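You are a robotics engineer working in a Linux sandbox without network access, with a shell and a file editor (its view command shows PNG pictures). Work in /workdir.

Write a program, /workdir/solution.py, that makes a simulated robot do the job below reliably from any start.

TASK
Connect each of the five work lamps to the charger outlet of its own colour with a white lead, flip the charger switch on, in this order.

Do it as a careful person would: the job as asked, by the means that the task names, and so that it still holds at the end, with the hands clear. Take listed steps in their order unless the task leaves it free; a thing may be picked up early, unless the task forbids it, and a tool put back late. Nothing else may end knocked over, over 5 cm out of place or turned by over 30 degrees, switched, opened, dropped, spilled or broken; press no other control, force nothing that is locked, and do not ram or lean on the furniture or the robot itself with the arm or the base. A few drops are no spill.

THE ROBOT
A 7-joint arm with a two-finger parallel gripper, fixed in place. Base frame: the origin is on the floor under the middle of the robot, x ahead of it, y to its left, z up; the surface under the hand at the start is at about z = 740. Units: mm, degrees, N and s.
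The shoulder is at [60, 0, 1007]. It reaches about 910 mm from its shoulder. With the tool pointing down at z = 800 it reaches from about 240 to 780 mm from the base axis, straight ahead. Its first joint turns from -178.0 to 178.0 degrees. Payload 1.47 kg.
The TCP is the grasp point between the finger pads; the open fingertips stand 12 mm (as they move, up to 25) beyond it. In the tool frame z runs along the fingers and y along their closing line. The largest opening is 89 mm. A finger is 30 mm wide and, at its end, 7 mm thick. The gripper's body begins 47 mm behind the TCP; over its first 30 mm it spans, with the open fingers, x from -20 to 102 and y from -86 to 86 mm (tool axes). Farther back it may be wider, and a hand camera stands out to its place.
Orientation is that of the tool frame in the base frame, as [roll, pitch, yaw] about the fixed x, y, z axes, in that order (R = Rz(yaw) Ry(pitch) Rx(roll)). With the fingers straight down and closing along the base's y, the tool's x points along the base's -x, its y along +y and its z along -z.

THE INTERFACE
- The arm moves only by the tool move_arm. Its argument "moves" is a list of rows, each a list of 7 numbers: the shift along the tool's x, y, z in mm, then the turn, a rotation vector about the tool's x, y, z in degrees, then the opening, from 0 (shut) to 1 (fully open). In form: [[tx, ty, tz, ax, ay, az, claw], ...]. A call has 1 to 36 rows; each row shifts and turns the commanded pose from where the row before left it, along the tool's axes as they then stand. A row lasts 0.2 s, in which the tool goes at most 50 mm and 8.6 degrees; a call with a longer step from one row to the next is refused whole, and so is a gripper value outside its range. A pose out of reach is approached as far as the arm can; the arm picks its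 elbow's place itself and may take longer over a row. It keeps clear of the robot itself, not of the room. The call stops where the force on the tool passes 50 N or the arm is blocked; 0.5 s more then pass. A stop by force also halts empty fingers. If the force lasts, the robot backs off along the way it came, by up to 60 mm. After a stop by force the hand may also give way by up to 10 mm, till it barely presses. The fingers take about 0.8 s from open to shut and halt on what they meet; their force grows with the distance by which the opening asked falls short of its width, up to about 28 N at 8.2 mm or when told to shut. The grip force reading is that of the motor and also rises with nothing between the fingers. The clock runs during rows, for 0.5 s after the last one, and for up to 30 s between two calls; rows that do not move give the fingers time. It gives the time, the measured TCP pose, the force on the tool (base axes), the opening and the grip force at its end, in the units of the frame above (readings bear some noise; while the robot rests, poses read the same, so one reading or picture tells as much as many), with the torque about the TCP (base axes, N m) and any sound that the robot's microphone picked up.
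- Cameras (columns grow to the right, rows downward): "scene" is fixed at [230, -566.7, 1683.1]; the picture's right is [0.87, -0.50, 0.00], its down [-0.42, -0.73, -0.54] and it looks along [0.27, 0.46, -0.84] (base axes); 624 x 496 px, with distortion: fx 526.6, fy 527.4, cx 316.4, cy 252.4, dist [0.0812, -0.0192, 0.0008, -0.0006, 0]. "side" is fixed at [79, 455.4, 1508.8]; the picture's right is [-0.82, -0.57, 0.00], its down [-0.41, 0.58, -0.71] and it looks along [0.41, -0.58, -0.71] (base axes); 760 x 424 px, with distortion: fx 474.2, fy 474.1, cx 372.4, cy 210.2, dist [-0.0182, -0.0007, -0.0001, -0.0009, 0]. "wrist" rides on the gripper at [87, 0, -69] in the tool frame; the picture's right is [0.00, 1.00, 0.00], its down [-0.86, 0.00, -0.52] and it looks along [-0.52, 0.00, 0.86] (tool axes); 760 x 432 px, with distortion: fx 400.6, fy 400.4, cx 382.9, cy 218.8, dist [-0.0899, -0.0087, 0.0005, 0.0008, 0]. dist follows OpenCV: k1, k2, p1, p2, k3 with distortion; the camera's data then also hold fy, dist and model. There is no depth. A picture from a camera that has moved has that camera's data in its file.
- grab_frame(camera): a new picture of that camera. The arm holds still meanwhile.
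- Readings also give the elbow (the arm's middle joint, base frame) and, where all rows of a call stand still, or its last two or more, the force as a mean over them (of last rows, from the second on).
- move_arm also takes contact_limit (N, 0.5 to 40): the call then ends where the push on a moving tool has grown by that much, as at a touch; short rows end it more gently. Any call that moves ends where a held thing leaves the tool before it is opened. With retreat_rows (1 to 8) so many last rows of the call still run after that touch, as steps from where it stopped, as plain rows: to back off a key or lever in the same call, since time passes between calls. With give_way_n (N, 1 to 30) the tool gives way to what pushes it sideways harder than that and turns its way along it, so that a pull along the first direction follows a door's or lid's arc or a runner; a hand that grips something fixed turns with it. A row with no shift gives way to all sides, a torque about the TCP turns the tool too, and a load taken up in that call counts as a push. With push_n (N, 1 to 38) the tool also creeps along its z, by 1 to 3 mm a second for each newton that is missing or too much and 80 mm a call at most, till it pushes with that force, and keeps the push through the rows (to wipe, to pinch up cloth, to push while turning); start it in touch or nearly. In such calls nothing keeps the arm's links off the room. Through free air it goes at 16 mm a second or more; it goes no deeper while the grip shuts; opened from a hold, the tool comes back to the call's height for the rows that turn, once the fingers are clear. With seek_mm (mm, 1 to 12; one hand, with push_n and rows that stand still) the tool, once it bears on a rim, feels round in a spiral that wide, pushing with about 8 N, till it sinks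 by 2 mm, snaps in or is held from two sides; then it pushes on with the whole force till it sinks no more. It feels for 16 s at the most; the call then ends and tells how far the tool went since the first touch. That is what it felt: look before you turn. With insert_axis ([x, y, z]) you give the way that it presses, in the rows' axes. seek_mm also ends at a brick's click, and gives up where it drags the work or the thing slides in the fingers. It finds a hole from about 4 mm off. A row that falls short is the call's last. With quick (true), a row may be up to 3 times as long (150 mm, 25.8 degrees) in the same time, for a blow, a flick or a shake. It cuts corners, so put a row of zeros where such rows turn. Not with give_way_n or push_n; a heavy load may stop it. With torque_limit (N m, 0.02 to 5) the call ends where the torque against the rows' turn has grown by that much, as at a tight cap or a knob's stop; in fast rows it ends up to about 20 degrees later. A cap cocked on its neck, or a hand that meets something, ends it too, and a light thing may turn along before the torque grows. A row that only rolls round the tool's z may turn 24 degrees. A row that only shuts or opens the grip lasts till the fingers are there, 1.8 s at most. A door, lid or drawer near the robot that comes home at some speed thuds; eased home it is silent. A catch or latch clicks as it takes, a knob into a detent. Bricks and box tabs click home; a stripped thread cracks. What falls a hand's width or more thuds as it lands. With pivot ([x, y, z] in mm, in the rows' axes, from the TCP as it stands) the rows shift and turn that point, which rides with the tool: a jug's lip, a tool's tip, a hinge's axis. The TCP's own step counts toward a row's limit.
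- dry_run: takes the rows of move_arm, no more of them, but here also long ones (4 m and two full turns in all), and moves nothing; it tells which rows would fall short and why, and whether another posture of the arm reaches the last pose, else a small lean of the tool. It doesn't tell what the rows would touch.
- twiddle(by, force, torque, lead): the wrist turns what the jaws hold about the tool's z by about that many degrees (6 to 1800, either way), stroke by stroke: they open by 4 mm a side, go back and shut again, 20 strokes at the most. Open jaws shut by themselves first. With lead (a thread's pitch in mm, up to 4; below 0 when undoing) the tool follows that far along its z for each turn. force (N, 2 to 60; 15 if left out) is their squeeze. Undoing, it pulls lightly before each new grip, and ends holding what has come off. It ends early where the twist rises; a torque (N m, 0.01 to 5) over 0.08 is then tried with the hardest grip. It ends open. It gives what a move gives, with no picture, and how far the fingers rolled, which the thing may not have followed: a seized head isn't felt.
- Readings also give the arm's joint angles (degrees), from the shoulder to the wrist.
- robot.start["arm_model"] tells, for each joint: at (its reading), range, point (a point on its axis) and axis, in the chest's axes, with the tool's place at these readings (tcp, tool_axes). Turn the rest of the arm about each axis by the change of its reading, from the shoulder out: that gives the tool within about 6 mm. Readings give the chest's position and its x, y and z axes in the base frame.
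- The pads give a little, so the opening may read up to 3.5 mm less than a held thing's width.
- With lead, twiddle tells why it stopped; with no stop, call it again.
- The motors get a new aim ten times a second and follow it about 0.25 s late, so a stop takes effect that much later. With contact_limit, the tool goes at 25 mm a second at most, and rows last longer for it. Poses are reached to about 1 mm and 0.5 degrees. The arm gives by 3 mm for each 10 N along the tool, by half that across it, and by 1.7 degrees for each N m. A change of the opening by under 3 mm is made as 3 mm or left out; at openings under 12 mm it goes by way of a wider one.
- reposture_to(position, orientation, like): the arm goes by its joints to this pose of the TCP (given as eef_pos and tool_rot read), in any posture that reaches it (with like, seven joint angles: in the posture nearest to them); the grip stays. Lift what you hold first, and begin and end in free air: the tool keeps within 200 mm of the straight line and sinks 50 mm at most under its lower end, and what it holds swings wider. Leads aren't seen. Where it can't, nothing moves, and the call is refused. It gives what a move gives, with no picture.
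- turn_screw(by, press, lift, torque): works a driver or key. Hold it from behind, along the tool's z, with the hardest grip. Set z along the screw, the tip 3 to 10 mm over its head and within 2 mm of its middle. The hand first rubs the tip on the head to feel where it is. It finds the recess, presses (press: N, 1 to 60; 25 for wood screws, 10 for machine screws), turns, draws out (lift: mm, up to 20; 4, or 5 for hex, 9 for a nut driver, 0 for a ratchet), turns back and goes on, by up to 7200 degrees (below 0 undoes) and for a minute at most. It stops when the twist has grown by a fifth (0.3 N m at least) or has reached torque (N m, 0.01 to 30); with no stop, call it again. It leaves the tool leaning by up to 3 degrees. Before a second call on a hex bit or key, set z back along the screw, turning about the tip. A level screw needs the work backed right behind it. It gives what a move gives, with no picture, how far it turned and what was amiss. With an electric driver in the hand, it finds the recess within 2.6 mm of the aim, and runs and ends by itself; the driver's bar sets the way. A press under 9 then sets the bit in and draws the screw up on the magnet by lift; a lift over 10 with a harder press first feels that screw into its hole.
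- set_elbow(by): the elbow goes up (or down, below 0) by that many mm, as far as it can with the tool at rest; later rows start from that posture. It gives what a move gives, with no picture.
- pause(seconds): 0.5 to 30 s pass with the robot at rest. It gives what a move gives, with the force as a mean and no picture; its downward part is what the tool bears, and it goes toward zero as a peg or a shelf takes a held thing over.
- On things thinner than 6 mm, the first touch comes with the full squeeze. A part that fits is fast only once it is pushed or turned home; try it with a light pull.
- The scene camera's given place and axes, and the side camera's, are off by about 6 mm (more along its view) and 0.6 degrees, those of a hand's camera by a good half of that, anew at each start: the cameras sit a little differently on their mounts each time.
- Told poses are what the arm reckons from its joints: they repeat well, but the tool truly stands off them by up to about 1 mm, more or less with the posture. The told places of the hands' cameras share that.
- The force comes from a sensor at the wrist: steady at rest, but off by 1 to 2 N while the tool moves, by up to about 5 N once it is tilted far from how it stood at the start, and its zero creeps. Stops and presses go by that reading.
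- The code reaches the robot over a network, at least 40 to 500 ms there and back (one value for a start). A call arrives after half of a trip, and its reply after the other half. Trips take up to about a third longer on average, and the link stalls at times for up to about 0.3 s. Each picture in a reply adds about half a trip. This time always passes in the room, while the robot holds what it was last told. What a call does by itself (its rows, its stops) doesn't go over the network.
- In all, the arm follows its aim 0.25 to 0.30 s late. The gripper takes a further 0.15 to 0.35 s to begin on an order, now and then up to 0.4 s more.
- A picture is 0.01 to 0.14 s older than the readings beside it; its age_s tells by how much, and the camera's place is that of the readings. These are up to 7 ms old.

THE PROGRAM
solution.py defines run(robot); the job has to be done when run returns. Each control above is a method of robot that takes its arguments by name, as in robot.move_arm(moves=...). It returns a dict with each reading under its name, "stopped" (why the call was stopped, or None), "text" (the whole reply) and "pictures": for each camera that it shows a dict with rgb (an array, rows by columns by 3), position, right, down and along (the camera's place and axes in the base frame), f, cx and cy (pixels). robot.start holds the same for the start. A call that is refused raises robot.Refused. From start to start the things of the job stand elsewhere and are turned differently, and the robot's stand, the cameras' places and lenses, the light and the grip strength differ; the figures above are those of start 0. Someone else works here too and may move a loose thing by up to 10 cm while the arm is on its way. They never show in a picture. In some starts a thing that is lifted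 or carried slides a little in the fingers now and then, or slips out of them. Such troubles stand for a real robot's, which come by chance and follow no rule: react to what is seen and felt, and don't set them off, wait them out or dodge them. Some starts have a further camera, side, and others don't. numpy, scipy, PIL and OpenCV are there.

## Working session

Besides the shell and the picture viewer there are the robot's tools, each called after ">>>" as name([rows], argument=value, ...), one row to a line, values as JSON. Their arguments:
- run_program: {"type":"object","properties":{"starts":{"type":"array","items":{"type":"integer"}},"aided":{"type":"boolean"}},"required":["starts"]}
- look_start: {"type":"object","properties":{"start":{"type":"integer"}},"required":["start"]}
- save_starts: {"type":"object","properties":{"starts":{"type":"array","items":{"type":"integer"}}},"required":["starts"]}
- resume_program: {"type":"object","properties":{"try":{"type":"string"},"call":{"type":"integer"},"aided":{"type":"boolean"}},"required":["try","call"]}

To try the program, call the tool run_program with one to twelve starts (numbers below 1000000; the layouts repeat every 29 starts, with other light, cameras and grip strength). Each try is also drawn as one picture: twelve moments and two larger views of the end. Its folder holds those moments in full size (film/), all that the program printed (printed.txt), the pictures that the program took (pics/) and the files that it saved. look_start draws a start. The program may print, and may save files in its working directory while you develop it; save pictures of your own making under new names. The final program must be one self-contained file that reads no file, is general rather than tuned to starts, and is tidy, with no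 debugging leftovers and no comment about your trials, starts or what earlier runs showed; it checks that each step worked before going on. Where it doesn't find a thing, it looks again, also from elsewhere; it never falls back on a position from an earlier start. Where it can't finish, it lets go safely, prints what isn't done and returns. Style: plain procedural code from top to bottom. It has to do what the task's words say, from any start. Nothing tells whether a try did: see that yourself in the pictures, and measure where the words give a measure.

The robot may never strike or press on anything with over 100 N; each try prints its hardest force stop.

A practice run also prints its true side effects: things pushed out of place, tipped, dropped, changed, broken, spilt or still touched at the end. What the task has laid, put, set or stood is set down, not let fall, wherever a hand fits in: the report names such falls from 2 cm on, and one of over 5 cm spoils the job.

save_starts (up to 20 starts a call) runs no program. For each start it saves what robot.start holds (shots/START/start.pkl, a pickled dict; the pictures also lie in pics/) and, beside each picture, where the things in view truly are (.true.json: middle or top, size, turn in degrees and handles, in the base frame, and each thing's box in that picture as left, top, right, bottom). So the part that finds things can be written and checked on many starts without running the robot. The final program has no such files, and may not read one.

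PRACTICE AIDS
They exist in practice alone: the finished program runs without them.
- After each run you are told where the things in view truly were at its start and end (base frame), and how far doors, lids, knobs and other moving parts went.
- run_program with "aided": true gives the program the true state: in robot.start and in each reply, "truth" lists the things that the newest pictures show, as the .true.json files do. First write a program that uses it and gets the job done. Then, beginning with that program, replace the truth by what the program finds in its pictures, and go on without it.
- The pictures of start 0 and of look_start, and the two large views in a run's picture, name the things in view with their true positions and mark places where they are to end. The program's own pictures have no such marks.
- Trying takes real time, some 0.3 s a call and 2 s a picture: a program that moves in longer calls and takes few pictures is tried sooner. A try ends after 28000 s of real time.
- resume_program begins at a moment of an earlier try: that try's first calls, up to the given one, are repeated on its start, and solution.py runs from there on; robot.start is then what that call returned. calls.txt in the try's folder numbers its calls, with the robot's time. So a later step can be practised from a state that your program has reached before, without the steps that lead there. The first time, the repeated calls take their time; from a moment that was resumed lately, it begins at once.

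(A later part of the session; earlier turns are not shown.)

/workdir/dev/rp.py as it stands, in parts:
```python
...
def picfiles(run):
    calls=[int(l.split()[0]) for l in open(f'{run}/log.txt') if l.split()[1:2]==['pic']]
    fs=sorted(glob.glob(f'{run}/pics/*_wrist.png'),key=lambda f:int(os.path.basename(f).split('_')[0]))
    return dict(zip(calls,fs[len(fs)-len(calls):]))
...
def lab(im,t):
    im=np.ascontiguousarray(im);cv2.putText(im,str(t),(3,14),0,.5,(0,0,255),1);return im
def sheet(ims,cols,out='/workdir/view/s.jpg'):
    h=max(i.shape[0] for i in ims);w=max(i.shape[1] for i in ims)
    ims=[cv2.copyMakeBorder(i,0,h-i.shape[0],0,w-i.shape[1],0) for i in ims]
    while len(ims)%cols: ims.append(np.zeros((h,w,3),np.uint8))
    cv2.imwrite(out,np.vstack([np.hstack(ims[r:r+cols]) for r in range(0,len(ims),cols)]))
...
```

>>> run_program(starts=[798855,1052,1038,1019,1014,1006,1008,1013,35,1004,1017,1034])

```text
start 798855: the program ran to its end; ended at 646 s after 354 calls; force stops 0; side effects: none; picture: runs/033_start798855/film.png
truly, at the start (base frame, mm): charging lead middle [407.0, 259.0, 742.0]; charging plug middle [445.0, 136.0, 746.0], turned -78.0 degrees; charging plug middle [484.0, 156.0, 746.0], turned -50.0 degrees; charging lead middle [661.0, 198.0, 742.0]; charging plug middle [636.0, 72.0, 746.0], turned -106.0 degrees; charging plug middle [680.0, 71.0, 746.0], turned -79.0 degrees; charging lead middle [598.0, -13.0, 742.0]; charging plug middle [550.0, 107.0, 746.0], turned -69.0 degrees; charging plug middle [593.0, 116.0, 746.0], turned -88.0 degrees; charging lead middle [528.0, -247.0, 742.0]; charging plug middle [441.0, -151.0, 746.0], turned -49.0 degrees; charging plug middle [478.0, -128.0,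 746.0], turned -67.0 degrees; charging lead middle [605.0, -373.0, 742.0]; charging plug middle [632.0, -247.0, 746.0], turned -103.0 degrees; charging plug middle [673.0, -264.0, 746.0], turned -122.0 degrees; charger switch middle [789.0, -76.0, 818.0], slid to 0.0 (shut 0.0, open 14.0)
truly, at the end (base frame, mm): charging lead middle [592.0, 162.0, 757.0]; charging plug middle [712.0, 73.0, 776.0], turned 19.0 degrees; charging plug middle [710.0, 249.0, 775.0], turned 173.0 degrees; charging lead middle [659.0, 200.0, 760.0]; charging plug middle [712.0, 29.0, 776.0], turned -87.0 degrees; charging plug middle [710.0, 330.0, 776.0], turned -90.0 degrees; charging lead middle [604.0, 57.0, 753.0]; charging plug middle [712.0, 170.0, 776.0], turned -12.0 degrees; charging plug middle [712.0, -59.0, 776.0], turned 112.0 degrees; charging lead middle [594.0, -110.0, 756.0]; charging plug middle [712.0, -15.0, 775.0], turned 3.0 degrees; charging plug middle [712.0, -201.0, 776.0], turned 21.0 degrees; charging lead middle [592.0, -195.0, 757.0]; charging plug middle [712.0, -103.0, 776.0], turned 134.0 degrees; charging plug middle [710.0, -280.0, 776.0], turned -5.0 degrees; charger switch middle [789.0, -90.0, 818.0], slid to 14.0 (shut 0.0, open 14.0)
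truly, parts that move: charger switch slides from 0 (shut) to 14 (open) mm: 0 at the start, 0 to 14 on the way, 14 at the end
Done: all five lamps are connected and the charger is on.
40:rO 69:rL 95:draw_o 95:yL! 124:yO 154:yL 186:bL 215:bO 244:pL 273:pO 302:oL 331:oO 354:switch real 2135s r-61/168 o-105/-281 y27/327 b71/248 p-17/-201

start 1052: the program ran to its end; ended at 839 s after 416 calls; force stops 0; side effects: none; picture: runs/033_start1052/film.png
truly, at the start (base frame, mm): charging lead middle [461.0, 57.0, 742.0]; charging plug middle [413.0, -63.0, 746.0], turned -117.0 degrees; charging plug middle [456.0, -72.0, 746.0], turned -89.0 degrees; charging lead middle [583.0, 143.0, 742.0]; charging plug middle [586.0, 14.0, 746.0], turned -94.0 degrees; charging plug middle [629.0, 23.0, 746.0], turned -66.0 degrees; charging lead middle [541.0, -189.0, 742.0]; charging plug middle [565.0, -62.0, 746.0], turned -102.0 degrees; charging plug middle [606.0, -78.0, 746.0], turned -120.0 degrees; charging lead middle [540.0, -570.0, 742.0]; charging plug middle [525.0, -442.0, 746.0], turned -84.0 degrees; charging plug middle [569.0, -444.0, 746.0], turned -103.0 degrees; charging lead middle [617.0, -440.0, 742.0]; charging plug middle [587.0, -315.0, 746.0], turned -78.0 degrees; charging plug middle [631.0, -312.0, 746.0], turned -96.0 degrees; charger switch middle [739.0, -226.0, 818.0], slid to 0.0 (shut 0.0, open 14.0)
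truly, at the end (base frame, mm): charging lead middle [544.0, 14.0, 756.0]; charging plug middle [662.0, -77.0, 776.0], turned 37.0 degrees; charging plug middle [663.0, 100.0, 776.0], turned 176.0 degrees; charging lead middle [567.0, 34.0, 757.0]; charging plug middle [661.0, -121.0, 776.0], turned -11.0 degrees; charging plug middle [662.0, 180.0, 776.0], turned 43.0 degrees; charging lead middle [544.0, -261.0, 759.0]; charging plug middle [661.0, -165.0, 776.0], turned -7.0 degrees; charging plug middle [663.0, -351.0, 776.0], turned -41.0 degrees; charging lead middle [587.0, -86.0, 767.0]; charging plug middle [662.0, 20.0, 776.0], turned 178.0 degrees; charging plug middle [662.0, -208.0, 776.0], turned 40.0 degrees; charging lead middle [596.0, -370.0, 765.0]; charging plug middle [660.0, -253.0, 776.0], turned 155.0 degrees; charging plug middle [662.0, -430.0, 776.0], turned -92.0 degrees; charger switch middle [739.0, -240.0, 818.0], slid to 14.0 (shut 0.0, open 14.0)
truly, parts that move: charger switch slides from 0 (shut) to 14 (open) mm: 0 at the start, 0 to 14 on the way, 14 at the end
Done: all five lamps are connected and the charger is on.
40:oO 64:lay_do 64:oL! 94:oL 133:pL 162:pO 191:yL 220:yO 257:bL 287:bO 311:lay_do 311:rO! 340:rO 364:lay_do 364:rL! 393:rL 416:switch real 2708s r-207/22 o-251/-427 y-119/181 b-75/102 p-163/-348

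start 1038: the program ran to its end; ended at 711 s after 374 calls; force stops 0; side effects: none; picture: runs/033_start1038/film.png
truly, at the start (base frame, mm): charging lead middle [375.0, 126.0, 742.0]; charging plug middle [400.0, 0.0, 746.0], turned -84.0 degrees; charging plug middle [441.0, 16.0, 746.0], turned -56.0 degrees; charging lead middle [651.0, 319.0, 742.0]; charging plug middle [641.0, 191.0, 746.0], turned -99.0 degrees; charging plug middle [685.0, 195.0, 746.0], turned -72.0 degrees; charging lead middle [656.0, -45.0, 742.0]; charging plug middle [559.0, 40.0, 746.0], turned 128.0 degrees; charging plug middle [594.0, 68.0, 746.0], turned -55.0 degrees; charging lead middle [427.0, -246.0, 742.0]; charging plug middle [436.0, -118.0, 746.0], turned -95.0 degrees; charging plug middle [479.0, -128.0, 746.0], turned -114.0 degrees; charging lead middle [557.0, -402.0, 742.0]; charging plug middle [607.0, -284.0, 746.0], turned -114.0 degrees; charging plug middle [644.0, -307.0, 746.0], turned -132.0 degrees; charger switch middle [789.0, -126.0, 818.0], slid to 0.0 (shut 0.0, open 14.0)
truly, at the end (base frame, mm): charging lead middle [592.0, 112.0, 757.0]; charging plug middle [712.0, 23.0, 776.0], turned -31.0 degrees; charging plug middle [709.0, 200.0, 776.0], turned 112.0 degrees; charging lead middle [615.0, 130.0, 757.0]; charging plug middle [712.0, -21.0, 776.0], turned 3.0 degrees; charging plug middle [712.0, 280.0, 776.0], turned 114.0 degrees; charging lead middle [660.0, -21.0, 762.0]; charging plug middle [712.0, 120.0, 776.0], turned -21.0 degrees; charging plug middle [712.0, -109.0, 776.0], turned 142.0 degrees; charging lead middle [593.0, -159.0, 757.0]; charging plug middle [712.0, -65.0, 776.0], turned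 -154.0 degrees; charging plug middle [710.0, -249.0, 776.0], turned 98.0 degrees; charging lead middle [594.0, -244.0, 756.0]; charging plug middle [712.0, -153.0, 776.0], turned 51.0 degrees; charging plug middle [713.0, -330.0, 776.0], turned -88.0 degrees; charger switch middle [789.0, -140.0, 818.0], slid to 14.0 (shut 0.0, open 14.0)
truly, parts that move: charger switch slides from 0 (shut) to 14 (open) mm: 0 at the start, 0 to 14 on the way, 14 at the end
Done: all five lamps are connected and the charger is on.
46:return 81:rO 110:rL 140:oL 172:oO 201:pL 231:pO 260:yL 292:yO 322:bL 351:bO 374:switch real 2211s r-111/118 o-155/-331 y-23/277 b21/199 p-67/-251

start 1019: the program ran to its end; ended at 1083 s after 516 calls; force stops 0; side effects: none; picture: runs/033_start1019/film.png
truly, at the start (base frame, mm): charging lead middle [488.0, 291.0, 743.0]; charging plug middle [433.0, 170.0, 746.0], turned 158.0 degrees; charging plug middle [473.0, 168.0, 746.0], turned -142.0 degrees; charging lead middle [523.0, 287.0, 743.0]; charging plug middle [550.0, 161.0, 746.0], turned -3.0 degrees; charging plug middle [592.0, 177.0, 746.0], turned 24.0 degrees; charging lead middle [446.0, -107.0, 742.0]; charging plug middle [469.0, 20.0, 746.0], turned -101.0 degrees; charging plug middle [510.0, 5.0, 746.0], turned -120.0 degrees; charging lead middle [579.0, -245.0, 742.0]; charging plug middle [579.0, -142.0, 746.0], turned -172.0 degrees; charging plug middle [619.0, -124.0, 746.0], turned 156.0 degrees; charging lead middle [680.0, -368.0, 742.0]; charging plug middle [599.0, -267.0, 746.0], turned 120.0 degrees; charging plug middle [638.0, -246.0, 746.0], turned -70.0 degrees; charger switch middle [739.0, -76.0, 818.0], slid to 0.0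 (shut 0.0, open 14.0)
truly, at the end (base frame, mm): charging lead middle [544.0, 164.0, 756.0]; charging plug middle [662.0, 73.0, 776.0], turned -21.0 degrees; charging plug middle [663.0, 250.0, 776.0], turned 151.0 degrees; charging lead middle [566.0, 181.0, 757.0]; charging plug middle [662.0, 29.0, 776.0], turned 3.0 degrees; charging plug middle [662.0, 331.0, 776.0], turned 82.0 degrees; charging lead middle [550.0, 55.0, 756.0]; charging plug middle [662.0, 170.0, 776.0], turned -135.0 degrees; charging plug middle [661.0, -59.0, 776.0], turned 1.0 degrees; charging lead middle [550.0, -215.0, 761.0]; charging plug middle [663.0, -280.0, 776.0], turned -66.0 degrees; charging plug middle [662.0, -103.0, 776.0], turned -3.0 degrees; charging lead middle [632.0, -120.0, 772.0]; charging plug middle [662.0, -200.0, 776.0], turned 91.0 degrees; charging plug middle [662.0, -15.0, 776.0], turned 58.0 degrees; charger switch middle [739.0, -90.0, 818.0], slid to 14.0 (shut 0.0, open 14.0)
truly, parts that move: charger switch slides from 0 (shut) to 14 (open) mm: 0 at the start, 0 to 14 on the way, 14 at the end
Done: all five lamps are connected and the charger is on.
40:yL 69:yO 98:bL 127:bO 156:rO 185:rL 209:draw_o 209:pL! 233:draw_o 233:pO! 257:lay_do 257:pL! 286:pO 310:draw_o 310:pL! 334:lay_do 334:pL! 358:lay_do 358:pL! 382:lay_do 382:pL! 411:pL 435:lay_do 435:oL! 464:oL 493:oO 516:switch real 3442s r-58/171 o-102/-278 y30/330 b74/251 p-14/-198

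start 1014: the program ran to its end; ended at 686 s after 355 calls; force stops 0; side effects: none; picture: runs/033_start1014/film.png
truly, at the start (base frame, mm): charging lead middle [393.0, 117.0, 742.0]; charging plug middle [363.0, -8.0, 746.0], turned -109.0 degrees; charging plug middle [407.0, -11.0, 746.0], turned -81.0 degrees; charging lead middle [597.0, 256.0, 742.0]; charging plug middle [566.0, 132.0, 746.0], turned -109.0 degrees; charging plug middle [610.0, 128.0, 746.0], turned -81.0 degrees; charging lead middle [547.0, -143.0, 742.0]; charging plug middle [577.0, -18.0, 746.0], turned -105.0 degrees; charging plug middle [617.0, -35.0, 746.0], turned -123.0 degrees; charging lead middle [419.0, -365.0, 742.0]; charging plug middle [440.0, -238.0, 746.0], turned -101.0 degrees; charging plug middle [482.0, -252.0, 746.0], turned -119.0 degrees; charging lead middle [635.0, -372.0, 742.0]; charging plug middle [601.0, -255.0, 746.0], turned -87.0 degrees; charging plug middle [642.0, -240.0, 746.0], turned 94.0 degrees; charger switch middle [739.0, -176.0, 818.0], slid to 0.0 (shut 0.0, open 14.0)
truly, at the end (base frame, mm): charging lead middle [543.0, 64.0, 757.0]; charging plug middle [662.0, -27.0, 776.0], turned -77.0 degrees; charging plug middle [663.0, 150.0, 776.0], turned 98.0 degrees; charging lead middle [566.0, 79.0, 758.0]; charging plug middle [662.0, -71.0, 776.0], turned 47.0 degrees; charging plug middle [662.0, 231.0, 776.0], turned 100.0 degrees; charging lead middle [551.0, -44.0, 755.0]; charging plug middle [662.0, 70.0, 776.0], turned -44.0 degrees; charging plug middle [662.0, -159.0, 776.0], turned 67.0 degrees; charging lead middle [544.0, -210.0, 757.0]; charging plug middle [662.0, -115.0, 776.0],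 turned 149.0 degrees; charging plug middle [663.0, -300.0, 776.0], turned 58.0 degrees; charging lead middle [545.0, -278.0, 757.0]; charging plug middle [662.0, -203.0, 776.0], turned 177.0 degrees; charging plug middle [662.0, -380.0, 776.0], turned 95.0 degrees; charger switch middle [739.0, -190.0, 818.0], slid to 14.0 (shut 0.0, open 14.0)
truly, parts that move: charger switch slides from 0 (shut) to 14 (open) mm: 0 at the start, 0 to 14 on the way, 14 at the end
Done: all five lamps are connected and the charger is on.
40:rL 69:rO 96:draw_o 96:pL! 125:yL 154:yO 183:bL 213:bO 242:pL 271:pO 300:oL 332:oO 355:switch real 2180s r-161/68 o-205/-381 y-73/227 b-29/148 p-117/-301

start 1006: the program ran to its end; ended at 601 s after 334 calls; force stops 0; side effects: none; picture: runs/033_start1006/film.png
truly, at the start (base frame, mm): charging lead middle [355.0, 144.0, 742.0]; charging plug middle [395.0, 22.0, 746.0], turned -77.0 degrees; charging plug middle [434.0, 42.0, 746.0], turned -49.0 degrees; charging lead middle [559.0, 207.0, 742.0]; charging plug middle [524.0, 83.0, 746.0], turned -111.0 degrees; charging plug middle [567.0, 79.0, 746.0], turned -83.0 degrees; charging lead middle [551.0, -182.0, 742.0]; charging plug middle [534.0, -82.0, 746.0], turned -162.0 degrees; charging plug middle [571.0, -58.0, 746.0], turned 167.0 degrees; charging lead middle [366.0, -385.0, 742.0]; charging plug middle [398.0, -260.0, 746.0], turned -105.0 degrees; charging plug middle [438.0, -278.0, 746.0], turned -124.0 degrees; charging lead middle [558.0, -413.0, 742.0]; charging plug middle [528.0, -288.0, 746.0], turned 94.0 degrees; charging plug middle [572.0, -285.0, 746.0], turned -110.0 degrees; charger switch middle [739.0, -176.0, 818.0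], slid to 0.0 (shut 0.0, open 14.0)
truly, at the end (base frame, mm): charging lead middle [544.0, 64.0, 756.0]; charging plug middle [662.0, -27.0, 776.0], turned -47.0 degrees; charging plug middle [663.0, 151.0, 776.0], turned 172.0 degrees; charging lead middle [565.0, 78.0, 758.0]; charging plug middle [662.0, -71.0, 776.0], turned 159.0 degrees; charging plug middle [660.0, 230.0, 776.0], turned 148.0 degrees; charging lead middle [555.0, -60.0, 754.0]; charging plug middle [663.0, 70.0, 776.0], turned 139.0 degrees; charging plug middle [662.0, -159.0, 776.0], turned 143.0 degrees; charging lead middle [543.0, -294.0, 757.0]; charging plug middle [662.0, -203.0, 776.0], turned -172.0 degrees; charging plug middle [662.0, -380.0, 776.0], turned 25.0 degrees; charging lead middle [545.0, -214.0, 756.0]; charging plug middle [662.0, -115.0, 776.0], turned 176.0 degrees; charging plug middle [663.0, -301.0, 776.0], turned 96.0 degrees; charger switch middle [739.0, -190.0, 818.0], slid to 14.0 (shut 0.0, open 14.0)
truly, parts that move: charger switch slides from 0 (shut) to 14 (open) mm: 0 at the start, 0 to 14 on the way, 14 at the end
Done: all five lamps are connected and the charger is on.
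40:rO 69:rL 98:yL 127:yO 156:pL 185:pO 221:bL 250:bO 279:oL 311:oO 334:switch real 1965s r-158/71 o-202/-379 y-70/230 b-26/150 p-114/-299

start 1008: the program ran to its end; ended at 611 s after 330 calls; force stops 0; side effects: none; picture: runs/033_start1008/film.png
truly, at the start (base frame, mm): charging lead middle [433.0, 91.0, 742.0]; charging plug middle [377.0, -25.0, 746.0], turned -121.0 degrees; charging plug middle [419.0, -37.0, 746.0], turned -93.0 degrees; charging lead middle [503.0, 224.0, 742.0]; charging plug middle [536.0, 100.0, 746.0], turned -81.0 degrees; charging plug middle [576.0, 118.0, 746.0], turned -53.0 degrees; charging lead middle [476.0, -164.0, 742.0]; charging plug middle [474.0, -35.0, 746.0], turned -90.0 degrees; charging plug middle [518.0, -42.0, 746.0], turned -109.0 degrees; charging lead middle [339.0, -361.0, 742.0]; charging plug middle [389.0, -242.0, 746.0], turned -114.0 degrees; charging plug middle [426.0, -266.0, 746.0], turned -132.0 degrees; charging lead middle [521.0, -489.0, 742.0]; charging plug middle [537.0, -361.0, 746.0], turned -98.0 degrees; charging plug middle [579.0, -374.0, 746.0], turned -117.0 degrees; charger switch middle [739.0, -176.0, 818.0], slid to 0.0 (shut 0.0, open 14.0)
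truly, at the end (base frame, mm): charging lead middle [543.0, 63.0, 757.0]; charging plug middle [662.0, -27.0, 776.0], turned -1.0 degrees; charging plug middle [662.0, 150.0, 776.0], turned -150.0 degrees; charging lead middle [565.0, 80.0, 757.0]; charging plug middle [662.0, -71.0, 776.0], turned 136.0 degrees; charging plug middle [663.0, 230.0, 776.0], turned 48.0 degrees; charging lead middle [550.0, -45.0, 756.0]; charging plug middle [662.0, 70.0, 776.0], turned -26.0 degrees; charging plug middle [662.0, -159.0, 776.0], turned 53.0 degrees; charging lead middle [544.0, -209.0, 756.0]; charging plug middle [662.0, -115.0, 776.0], turned 109.0 degrees; charging plug middle [662.0, -300.0, 776.0], turned 16.0 degrees; charging lead middle [543.0, -295.0, 757.0]; charging plug middle [662.0, -203.0, 776.0], turned 14.0 degrees; charging plug middle [662.0, -380.0, 776.0], turned -81.0 degrees; charger switch middle [739.0, -190.0, 818.0], slid to 14.0 (shut 0.0, open 14.0)
truly, parts that move: charger switch slides from 0 (shut) to 14 (open) mm: 0 at the start, 0 to 14 on the way, 14 at the end
Done: all five lamps are connected and the charger is on.
40:yL 69:yO 98:rO 128:rL 158:bL 188:bO 217:pL 246:pO 275:oL 307:oO 330:switch real 1964s r-162/67 o-206/-382 y-74/226 b-30/148 p-118/-302

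start 1013: the program ran to its end; ended at 1021 s after 432 calls; force stops 0; side effects: none; picture: runs/033_start1013/film.png
truly, at the start (base frame, mm): charging lead middle [413.0, 134.0, 742.0]; charging plug middle [408.0, 6.0, 746.0], turned -97.0 degrees; charging plug middle [452.0, 12.0, 746.0], turned -69.0 degrees; charging lead middle [560.0, 53.0, 742.0]; charging plug middle [596.0, -70.0, 746.0], turned -79.0 degrees; charging plug middle [636.0, -51.0, 746.0], turned -51.0 degrees; charging lead middle [378.0, -201.0, 742.0]; charging plug middle [433.0, -84.0, 746.0], turned -116.0 degrees; charging plug middle [469.0, -109.0, 746.0], turned -135.0 degrees; charging lead middle [451.0, -374.0, 742.0]; charging plug middle [440.0, -245.0, 746.0], turned -86.0 degrees; charging plug middle [483.0, -249.0, 746.0], turned -105.0 degrees; charging lead middle [534.0, -396.0, 742.0]; charging plug middle [581.0, -276.0, 746.0], turned -113.0 degrees; charging plug middle [619.0, -299.0, 746.0], turned -131.0 degrees; charger switch middle [739.0, -176.0, 818.0], slid to 0.0 (shut 0.0, open 14.0)
truly, at the end (base frame, mm): charging lead middle [543.0, 63.0, 756.0]; charging plug middle [662.0, -27.0, 776.0], turned 158.0 degrees; charging plug middle [662.0, 150.0, 776.0], turned -163.0 degrees; charging lead middle [569.0, 87.0, 756.0]; charging plug middle [662.0, -71.0, 776.0], turned -135.0 degrees; charging plug middle [660.0, 229.0, 777.0], turned 4.0 degrees; charging lead middle [556.0, -199.0, 759.0]; charging plug middle [662.0, -115.0, 776.0], turned 33.0 degrees; charging plug middle [663.0, -300.0, 776.0], turned 90.0 degrees; charging lead middle [605.0, -111.0, 770.0]; charging plug middle [661.0, 68.0, 776.0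], turned -32.0 degrees; charging plug middle [661.0, -159.0, 776.0], turned -174.0 degrees; charging lead middle [544.0, -297.0, 754.0]; charging plug middle [662.0, -203.0, 776.0], turned 69.0 degrees; charging plug middle [662.0, -381.0, 776.0], turned 178.0 degrees; charger switch middle [739.0, -190.0, 818.0], slid to 14.0 (shut 0.0, open 14.0)
truly, parts that move: charger switch slides from 0 (shut) to 14 (open) mm: 0 at the start, 0 to 14 on the way, 14 at the end
Done: all five lamps are connected and the charger is on.
37:draw_o 37:yL! 66:yL 95:yO 124:bL 153:bO 182:rO 211:rL 240:oL 272:oO 296:lay_do 296:pL! 323:lay_do 323:pL! 350:lay_do 350:pL! 379:pL 409:pO 432:switch real 3422s r-157/73 o-201/-377 y-69/233 b-25/153 p-113/-297

start 35: the program ran to its end; ended at 817 s after 409 calls; force stops 0; side effects: none; picture: runs/033_start35/film.png
truly, at the start (base frame, mm): charging lead middle [445.0, 106.0, 742.0]; charging plug middle [425.0, -21.0, 746.0], turned -104.0 degrees; charging plug middle [469.0, -21.0, 746.0], turned -76.0 degrees; charging lead middle [615.0, 131.0, 742.0]; charging plug middle [604.0, 9.0, 746.0], turned -55.0 degrees; charging plug middle [647.0, 3.0, 746.0], turned 92.0 degrees; charging lead middle [541.0, -225.0, 744.0]; charging plug middle [490.0, -114.0, 746.0], turned -152.0 degrees; charging plug middle [529.0, -94.0, 746.0], turned -148.0 degrees; charging lead middle [444.0, -452.0, 742.0]; charging plug middle [402.0, -330.0, 746.0], turned -66.0 degrees; charging plug middle [446.0, -323.0, 746.0], turned -98.0 degrees; charging lead middle [537.0, -335.0, 742.0]; charging plug middle [600.0, -223.0, 746.0], turned 48.0 degrees; charging plug middle [634.0, -250.0, 746.0], turned -146.0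 degrees; charger switch middle [739.0, -226.0, 818.0], slid to 0.0 (shut 0.0, open 14.0)
truly, at the end (base frame, mm): charging lead middle [544.0, 14.0, 757.0]; charging plug middle [662.0, -77.0, 776.0], turned 16.0 degrees; charging plug middle [662.0, 101.0, 776.0], turned 171.0 degrees; charging lead middle [565.0, 27.0, 758.0]; charging plug middle [662.0, -121.0, 776.0], turned -16.0 degrees; charging plug middle [662.0, 180.0, 776.0], turned 126.0 degrees; charging lead middle [551.0, -88.0, 755.0]; charging plug middle [662.0, 20.0, 776.0], turned 165.0 degrees; charging plug middle [662.0, -209.0, 776.0], turned 73.0 degrees; charging lead middle [542.0, -343.0, 756.0]; charging plug middle [662.0, -253.0, 776.0], turned 34.0 degrees; charging plug middle [660.0, -429.0, 776.0], turned -86.0 degrees; charging lead middle [548.0, -274.0, 755.0]; charging plug middle [662.0, -165.0, 776.0], turned 139.0 degrees; charging plug middle [662.0, -350.0, 776.0], turned 167.0 degrees; charger switch middle [739.0, -240.0, 818.0], slid to 14.0 (shut 0.0, open 14.0)
truly, parts that move: charger switch slides from 0 (shut) to 14 (open) mm: 0 at the start, 0 to 14 on the way, 14 at the end
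Done: all five lamps are connected and the charger is on.
37:return 69:draw_o 69:yL! 98:rO 127:rL 151:draw_o 151:pL! 180:pL 209:pO 239:oL 269:oO 298:yL 327:yO 357:bL 386:bO 409:switch real 2503s r-209/20 o-253/-429 y-121/180 b-77/101 p-165/-349

start 1004: the program ran to its end; ended at 1184 s after 534 calls; force stops 0; side effects: none; picture: runs/033_start1004/film.png
truly, at the start (base frame, mm): charging lead middle [418.0, 148.0, 742.0]; charging plug middle [392.0, 22.0, 746.0], turned -107.0 degrees; charging plug middle [435.0, 21.0, 746.0], turned -79.0 degrees; charging lead middle [615.0, 170.0, 742.0]; charging plug middle [603.0, 42.0, 746.0], turned -101.0 degrees; charging plug middle [647.0, 45.0, 746.0], turned -73.0 degrees; charging lead middle [575.0, -211.0, 742.0]; charging plug middle [587.0, -83.0, 746.0], turned -76.0 degrees; charging plug middle [630.0, -95.0, 746.0], turned 89.0 degrees; charging lead middle [578.0, -359.0, 743.0]; charging plug middle [566.0, -232.0, 746.0], turned -95.0 degrees; charging plug middle [610.0, -234.0, 746.0], turned 164.0 degrees; charging lead middle [502.0, -445.0, 743.0]; charging plug middle [532.0, -319.0, 746.0], turned 67.0 degrees; charging plug middle [572.0, -337.0, 746.0], turned -114.0 degrees; charger switch middle [739.0, -176.0, 818.0], slid to 0.0 (shut 0.0, open 14.0)
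truly, at the end (base frame, mm): charging lead middle [564.0, 81.0, 760.0]; charging plug middle [662.0, -71.0, 776.0], turned -170.0 degrees; charging plug middle [662.0, 230.0, 776.0], turned -163.0 degrees; charging lead middle [545.0, 58.0, 754.0]; charging plug middle [662.0, -27.0, 776.0], turned -178.0 degrees; charging plug middle [660.0, 150.0, 776.0], turned -176.0 degrees; charging lead middle [595.0, -93.0, 764.0]; charging plug middle [662.0, 69.0, 776.0], turned -6.0 degrees; charging plug middle [661.0, -159.0, 776.0], turned -154.0 degrees; charging lead middle [546.0, -209.0, 754.0]; charging plug middle [662.0, -115.0, 776.0], turned -26.0 degrees; charging plug middle [663.0, -300.0, 776.0], turned -114.0 degrees; charging lead middle [627.0, -326.0, 756.0]; charging plug middle [662.0, -203.0, 776.0], turned -48.0 degrees; charging plug middle [662.0, -380.0, 777.0], turned -168.0 degrees; charger switch middle [739.0, -190.0, 818.0], slid to 14.0 (shut 0.0, open 14.0)
truly, parts that move: charger switch slides from 0 (shut) to 14 (open) mm: 0 at the start, 0 to 14 on the way, 14 at the end
Done: all five lamps are connected and the charger is on.
40:bO 64:draw_o 64:bL! 93:bL 122:rL 148:draw_o 148:rO! 177:rO 201:lay_do 201:pL! 227:draw_o 227:oL! 253:draw_o 253:pO! 280:lay_do 280:pL! 304:lay_do 304:pL! 333:oO 369:oL 399:pO 428:pL 452:lay_do 452:yL! 481:yL 511:yO 534:switch real 4343s r-158/71 o-202/-378 y-70/230 b-26/151 p-114/-298

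start 1017: the program ran to its end; ended at 680 s after 373 calls; force stops 0; side effects: none; picture: runs/033_start1017/film.png
truly, at the start (base frame, mm): charging lead middle [424.0, 131.0, 742.0]; charging plug middle [424.0, 2.0, 746.0], turned -95.0 degrees; charging plug middle [467.0, 9.0, 746.0], turned -67.0 degrees; charging lead middle [632.0, 193.0, 742.0]; charging plug middle [585.0, 75.0, 746.0], turned -89.0 degrees; charging plug middle [627.0, 64.0, 746.0], turned 57.0 degrees; charging lead middle [517.0, -246.0, 742.0]; charging plug middle [434.0, -148.0, 746.0], turned -51.0 degrees; charging plug middle [472.0, -126.0, 746.0], turned -69.0 degrees; charging lead middle [434.0, -387.0, 742.0]; charging plug middle [430.0, -258.0, 746.0], turned -89.0 degrees; charging plug middle [473.0, -264.0, 746.0], turned -108.0 degrees; charging lead middle [585.0, -452.0, 742.0]; charging plug middle [584.0, -323.0, 746.0], turned -91.0 degrees; charging plug middle [627.0, -330.0, 746.0], turned -109.0 degrees; charger switch middle [739.0, -176.0, 818.0], slid to 0.0 (shut 0.0, open 14.0)
truly, at the end (base frame, mm): charging lead middle [543.0, 63.0, 756.0]; charging plug middle [662.0, -27.0, 776.0], turned 169.0 degrees; charging plug middle [662.0, 150.0, 776.0], turned -179.0 degrees; charging lead middle [598.0, 94.0, 762.0]; charging plug middle [662.0, -71.0, 776.0], turned -155.0 degrees; charging plug middle [663.0, 230.0, 776.0], turned 90.0 degrees; charging lead middle [549.0, -46.0, 757.0]; charging plug middle [662.0, 70.0, 776.0], turned 146.0 degrees; charging plug middle [660.0, -159.0, 775.0], turned 7.0 degrees; charging lead middle [543.0, -290.0, 757.0]; charging plug middle [662.0, -203.0, 776.0], turned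 -13.0 degrees; charging plug middle [662.0, -380.0, 776.0], turned -117.0 degrees; charging lead middle [544.0, -206.0, 756.0]; charging plug middle [662.0, -115.0, 776.0], turned -6.0 degrees; charging plug middle [662.0, -300.0, 776.0], turned -27.0 degrees; charger switch middle [739.0, -190.0, 818.0], slid to 14.0 (shut 0.0, open 14.0)
truly, parts that move: charger switch slides from 0 (shut) to 14 (open) mm: 0 at the start, 0 to 14 on the way, 14 at the end
Done: all five lamps are connected and the charger is on.
40:yL 69:yO 98:bL 127:bO 156:rO 185:rL 214:pL 238:draw_o 238:pO! 267:pO 291:draw_o 291:oL! 320:oO 349:oL 373:switch real 2223s r-159/71 o-203/-379 y-71/229 b-27/150 p-115/-299

start 1034: the program ran to its end; ended at 913 s after 496 calls; force stops 0; side effects: none; picture: runs/033_start1034/film.png
truly, at the start (base frame, mm): charging lead middle [414.0, 114.0, 742.0]; charging plug middle [416.0, -15.0, 746.0], turned -94.0 degrees; charging plug middle [460.0, -7.0, 746.0], turned -66.0 degrees; charging lead middle [629.0, 202.0, 742.0]; charging plug middle [588.0, 88.0, 746.0], turned -30.0 degrees; charging plug middle [628.0, 70.0, 746.0], turned 78.0 degrees; charging lead middle [535.0, -222.0, 742.0]; charging plug middle [543.0, -130.0, 746.0], turned -177.0 degrees; charging plug middle [583.0, -111.0, 746.0], turned -160.0 degrees; charging lead middle [470.0, -441.0, 742.0]; charging plug middle [462.0, -312.0, 746.0], turned -76.0 degrees; charging plug middle [506.0, -317.0, 746.0], turned 84.0 degrees; charging lead middle [660.0, -453.0, 742.0]; charging plug middle [590.0, -345.0, 746.0], turned -58.0 degrees; charging plug middle [631.0, -328.0, 746.0], turned -77.0 degrees; charger switch middle [739.0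, -176.0, 818.0], slid to 0.0 (shut 0.0, open 14.0)
truly, at the end (base frame, mm): charging lead middle [544.0, 63.0, 755.0]; charging plug middle [662.0, -27.0, 776.0], turned -109.0 degrees; charging plug middle [663.0, 151.0, 776.0], turned 154.0 degrees; charging lead middle [566.0, 78.0, 756.0]; charging plug middle [662.0, -71.0, 776.0], turned 144.0 degrees; charging plug middle [662.0, 230.0, 776.0], turned -90.0 degrees; charging lead middle [581.0, -45.0, 759.0]; charging plug middle [662.0, -159.0, 776.0], turned 95.0 degrees; charging plug middle [663.0, 70.0, 776.0], turned 19.0 degrees; charging lead middle [543.0, -290.0, 758.0]; charging plug middle [662.0, -203.0, 776.0], turned 170.0 degrees; charging plug middle [662.0, -379.0, 776.0], turned 87.0 degrees; charging lead middle [619.0, -270.0, 788.0]; charging plug middle [661.0, -116.0, 776.0], turned -55.0 degrees; charging plug middle [642.0, -302.0, 775.0], turned -18.0 degrees; charger switch middle [739.0, -190.0, 818.0], slid to 14.0 (shut 0.0, open 14.0)
truly, parts that move: charger switch slides from 0 (shut) to 14 (open) mm: 0 at the start, 0 to 14 on the way, 14 at the end
Done: all five lamps are connected and the charger is on.
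37:return 63:return 93:lay_do 93:yL! 122:yO 151:yL 180:bL 209:bO 238:rL 285:rO 314:pL 338:draw_o 338:pO! 367:pO 396:oO 423:lay_do 423:oL! 452:oL 496:switch real 3115s r-159/70 o-203/-378 y-71/230 b-27/151 p-115/-301
```

View /workdir/runs/033_start1034/film.png

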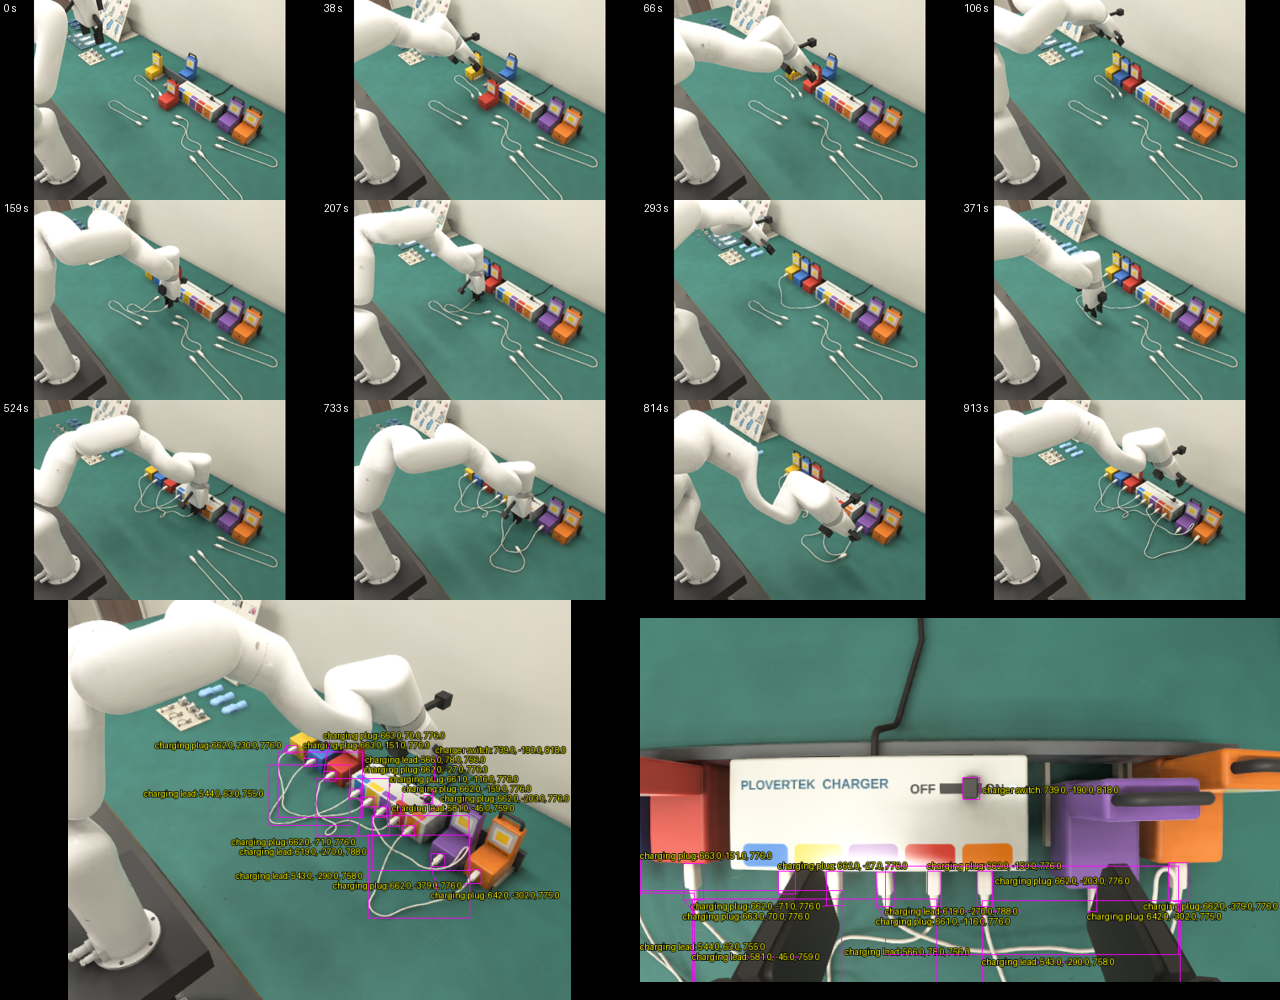

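```bash
cd /workdir; cat dev/lg.sh; cat dev/why.py | head -30; python3 dev/why.py 033; grep -il "thud" runs/033_*/log.txt
```

```text
#!/bin/bash
# lg.sh run from to : compact log
awk -v a=$2 -v b=$3 '$1>=a && $1<=b' /workdir/runs/$1/log.txt | grep -v '^[0-9]* pic\|^[0-9]* repo\| 101[456]\.[0-9] .* w 88\|every row is in reach\|choose_plug' | sed 's/mean force: \[[^]]*\]//; s/ T \[[^]]*\]//; s/stops so far: [^|]*//; s/  */ /g; s/; the commanded pose.*//; s/(the readings are.*//' | cut -c1-${4:-210}
import sys,glob,re
for r in sorted(sum((glob.glob('/workdir/runs/%s*'%a) for a in sys.argv[1:]),[])):
    L=open(r+'/log.txt').read().split('\n'); out=[]; seg=[]
    for l in L:
        seg.append(l)
        if ' find_leads ' in l: seg=[]
        m=re.search(r' plug_in .*\[(\w+) (\w+)\]\] -> (\w+)',l)
        if m:
            t='\n'.join(seg); w=[]
            if 'plug_is_free False' in t: w.append('cov')
            if re.search(r'find_again .*None',t): w.append('lost')
            if 'can_reach' in t: w.append('rch')
            w+=['w'+x for x in re.findall(r'take +-> ([\d.]+)',t) if not 10.5<float(x)<13]
            if any("'contact_limit': 7" in s and 'limit' in s.split('e ')[-1] and 'stopped' in s for s in seg): w.append('TAUT')
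            if re.search(r'find_hole .*None',t): w.append('nohole')
            if 'push_n' in t: w.append('seek')
            if 'push_home' in t: w.append('ph')
            if re.search(r' insert .*False',t): w.append('INS')
            if ' draw_out ' in t: w.append('draw')
            if ' lay_down ' in t: w.append('lay')
            ok=m.group(3)=='True'
            if w or not ok: out.append('%s:%s%s%s(%s)'%(l.split()[0],m.group(1)[0],m.group(2)[0].upper(),'' if ok else '!',','.join(w)))
    print(r[14:],' '.join(out))
033_start1004 64:bL!(w2.7,draw) 148:rO!(w2.7,draw) 177:rO(cov) 201:pL!(lay) 227:oL!(cov,w3.1,draw) 253:pO!(cov,w2.7,draw) 280:pL!(cov,TAUT,lay) 304:pL!(cov,lay) 369:oL(cov,ph) 399:pO(cov) 452:yL!(cov,lay)
033_start1006 221:bL(ph)
033_start1008 
033_start1013 37:yL!(w3.1,draw) 296:pL!(cov,lay) 323:pL!(TAUT,lay) 350:pL!(TAUT,lay)
033_start1014 96:pL!(w2.7,draw)
033_start1017 238:pO!(cov,w2.9,draw) 291:oL!(cov,w2.9,draw)
033_start1019 209:pL!(w2.9,draw) 233:pO!(cov,w2.9,draw) 257:pL!(lay) 310:pL!(cov,w2.9,draw) 334:pL!(lay) 358:pL!(lay) 382:pL!(lay) 435:oL!(cov,lay)
033_start1034 93:yL!(lay) 338:pO!(cov,w2.7,draw) 423:oL!(cov,TAUT,lay) 452:oL(cov)
033_start1038 140:oL(rch)
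033_start1052 64:oL!(lay) 94:oL(rch) 133:pL(ph) 257:bL(ph) 311:rO!(cov,lay) 364:rL!(cov,lay) 393:rL(cov)
033_start35 69:yL!(w2.1,draw) 151:pL!(w2.9,draw) 239:oL(rch)
033_start798855 95:yL!(w2.8,draw) 154:yL(rch)
```

```bash
cd /workdir && bash dev/lg.sh 033_start1034 396 460 170; ls runs/033_start1034/film
```

```text
396 move 6 t741 [ 655. -204. 955.1 -180. 0.9 -0.4] F [0.2, 0.3, -0.1] w 21.9 j3 -14 j7 157 e 1220 
396 plug_in [<442.2 -308.0 h94.5 s0.95> [orange outlet]] -> True
402 move 8 t753 [ 526.1 195.5 1016. 0. 31.1 0. ] F [0.3, 0.3, 0.0] w 88.8 j3 67 j7 2 e 1261 
409 find_leads -> [L([<512.7 -297.3 h75.0 s0.89>] ('orange', 'outlet') t-256)]
411 find_again [. <512.7 -297.3 h75.0 s0.89>] -> <513.2 -297.3 h75.0 s0.87>
411 plug_is_free False
411 find_again [. <512.7 -297.3 h75.0 s0.89>] -> <513.2 -297.3 h75.0 s0.87>
413 move 4 t767 [ 518.5 -277.6 831. 75. -0.2 0.2] F [0.2, 0.3, -0.1] w 30.0 j3 1 j7 -105 e 1258 
414 move 2 t768 [ 518.2 -277.8 811.3 75. -0. 0.1] F [0.3, 0.1, 0.0] w 21.9 j3 1 j7 -106 e 1253 
415 move 3 {'contact_limit': 4} t771 [ 518.2 -277.5 766.4 75. -0. 0.1] F [0.3, 0.1, -0.1] w 21.9 j3 1 j7 -106 e 1237 
416 move 2 t772 [ 518.2 -277.4 766.4 75. -0. 0.1] F [0.2, 0.3, -0.1] w 12.0 j3 1 j7 -106 e 1237 
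416 take -> 12.0
417 move 18 {'contact_limit': 7} t777 [ 505.6 -309.5 811.8 47.2 0.3 -0.1] F [2.1, 1.4, -0.5] w 12.0 j3 -4 j7 -84 e 1250 stopped in row 8: limit
418 move 3 {'contact_limit': 4} t780 [ 504.8 -310.5 766.5 47.2 0.2 0. ] F [0.3, 0.2, 0.0] w 12.0 j3 -3 j7 -84 e 1234 
419 move 2 t781 [ 505.3 -310.1 766.6 47.2 0.2 -0.1] F [1.7, 1.0, 0.3] w 43.5 j3 -3 j7 -84 e 1234 
420 move 7 {'contact_limit': 6} t785 [ 510.2 -305.9 828. 47.9 0.5 -0.1] F [1.3, 1.0, -0.4] w 43.5 j3 -3 j7 -84 e 1254 stopped in row 3: limit
421 move 2 {'contact_limit': 6} t787 [ 529.1 -290.6 811.9 47.8 0.4 0. ] F [0.0, 0.2, 0.1] w 44.1 j3 -3 j7 -81 e 1245 
422 move 2 t788 [ 529. -290.6 812. 47.8 0.4 0. ] F [0.0, 0.2, 0.1] w 62.1 j3 -3 j7 -81 e 1245 
423 move 6 {'contact_limit': 6} t795 [ 531.4 -288.2 954.1 47.8 0.4 0. ] F [0.1, 0.1, -0.1] w 62.1 j3 -3 j7 -80 e 1273 
423 lay_down [<512.7 -297.3 h75.0 s0.89> -0.0] -> None
423 lay_better [<512.7 -297.3 h75.0 s0.89> 0 .] -> None
423 plug_in [<512.7 -297.3 h75.0 s0.89> [orange lamp]] -> False
436 find_leads -> [L([<506.3 -330.5 h-12.0 s0.81>] ('orange', 'outlet') t-166)]
438 find_again [. <506.3 -330.5 h-12.0 s0.81>] -> <506.8 -331.0 h-12.0 s0.77>
438 plug_is_free False
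440 move 4 t821 [ 500.7 -329.6 830.8 -192.2 0.2 -0.2] F [0.5, -0.3, 0.0] w 30.0 j3 -8 j7 152 e 1251 
441 find_again [. <506.8 -331.0 h-12.0 s0.77>] -> <507.8 -332.0 h-13.5 s0.73>
443 move 2 t823 [ 502. -330.9 815.2 -193.5 -0. -0.1] F [0.3, 0.2, 0.0] w 21.9 j3 -9 j7 153 e 1245 
444 move 3 {'contact_limit': 4} t825 [ 501.8 -330.5 769.9 -193.4 -0. -0.2] F [0.7, 0.2, 0.4] w 21.9 j3 -7 j7 153 e 1230 
445 move 2 t831 [ 502. -330.5 770. -193.4 -0.1 -0.2] F [1.3, 0.4, 0.4] w 12.0 j3 -7 j7 153 e 1230 
445 take -> 12.0
446 move 11 {'contact_limit': 7} t839 [ 611.7 -378.8 799.5 -179.9 -0.1 0.2] F [0.1, 0.2, -0.1] w 12.3 j3 -5 j7 143 e 1154 
447 move 2 {'contact_limit': 7} t841 [ 629. -379. 799.8 -179.9 -0.1 0.2] F [0.0, 0.4, 0.0] w 12.3 j3 -5 j7 144 e 1137 
448 find_hole [. <675.2 -379.0 h-0.0>] -> <673.6 -380.4 h-0.0>
448 measure_held_plug -> [[-28.9 0. 24. ] 0.0]
449 move 3 t842 [ 642.6 -380.4 799.4 -179.9 -0.1 0.2] F [-0.2, 0.5, 0.3] w 12.3 j3 -5 j7 145 e 1119 
450 move 8 {'contact_limit': 22} t844 [ 657.6 -379.4 799. -179.6 1.2 -0.7] F [-2.7, 2.7, 0.9] w 13.2 j3 -5 j7 146 e 1080 heard: snap | stopped in row 8: limit
450 insert [[orange lamp] [-28.9 -0. 24. ] -180.0 0.0] -> True
451 move 2 t846 [ 657.1 -380.2 799.3 -179.5 1.2 -0.6] F [-1.6, -1.6, 0.0] w 21.6 j3 -5 j7 145 e 1081 
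452 move 6 t848 [ 653.1 -379.2 894.4 -179.9 1.3 -0.7] F [-0.1, 0.5, -0.9] w 21.9 j3 -5 j7 146 e 1075 out of reach, approached as far as the arm can: row 4 (row 4: the arm
452 plug_in [<506.3 -330.5 h-12.0 s0.81> [orange lamp]] -> True
453 move 3 t849 [ 651.5 -378.6 905.2 -180. 1.2 -0.6] F [-0.9, 1.3, -1.1] w 22.5 j3 -5 j7 146 e 1076 out of reach, approached as far as the arm can: row 1 (row 1: the arm 
454 move 3 t849 [ 650.3 -377.7 910.9 -179.9 1.2 -0.6] F [-0.4, 1.0, -1.7] w 22.5 j3 -4 j7 146 e 1083 out of reach, approached as far as the arm can: row 1 (row 1: the arm
455 move 2 t850 [ 650.1 -376.7 915.8 -179.8 1.1 -0.5] F [-1.0, 1.8, -2.4] w 22.5 j3 -5 j7 146 e 1084 out of reach, approached as far as the arm can: row 1 (row 1: the arm
00_0s.png
01_38s.png
02_66s.png
03_106s.png
04_159s.png
05_207s.png
06_293s.png
07_371s.png
08_524s.png
09_733s.png
10_814s.png
11_913s.png
```

```bash
cd /workdir/dev && python3 - <<'EOF'
from rp import *
r='/workdir/runs/033_start1034'; pf=picfiles(r)
ks=[k for k in sorted(pf) if k>=396]
print(ks)
sel=[k for k in ks if k in (409,411,412,413,414,415,416,417,418,419,436,438,439,440,441,442,443,444,445,446,447,448,449,450)]+[k for k in ks if 452<k<470][-3:]
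sheet([lab(cv2.resize(cv2.imread(pf[k]),None,fx=.62,fy=.62),k) for k in sel],3)
EOF
```

```text
[399, 401, 403, 405, 407, 409, 411, 426, 428, 430, 432, 434, 436, 438, 441, 448, 458, 460, 462, 464, 466, 468, 470, 472, 474, 476, 478, 480, 482, 484, 486, 496]
```

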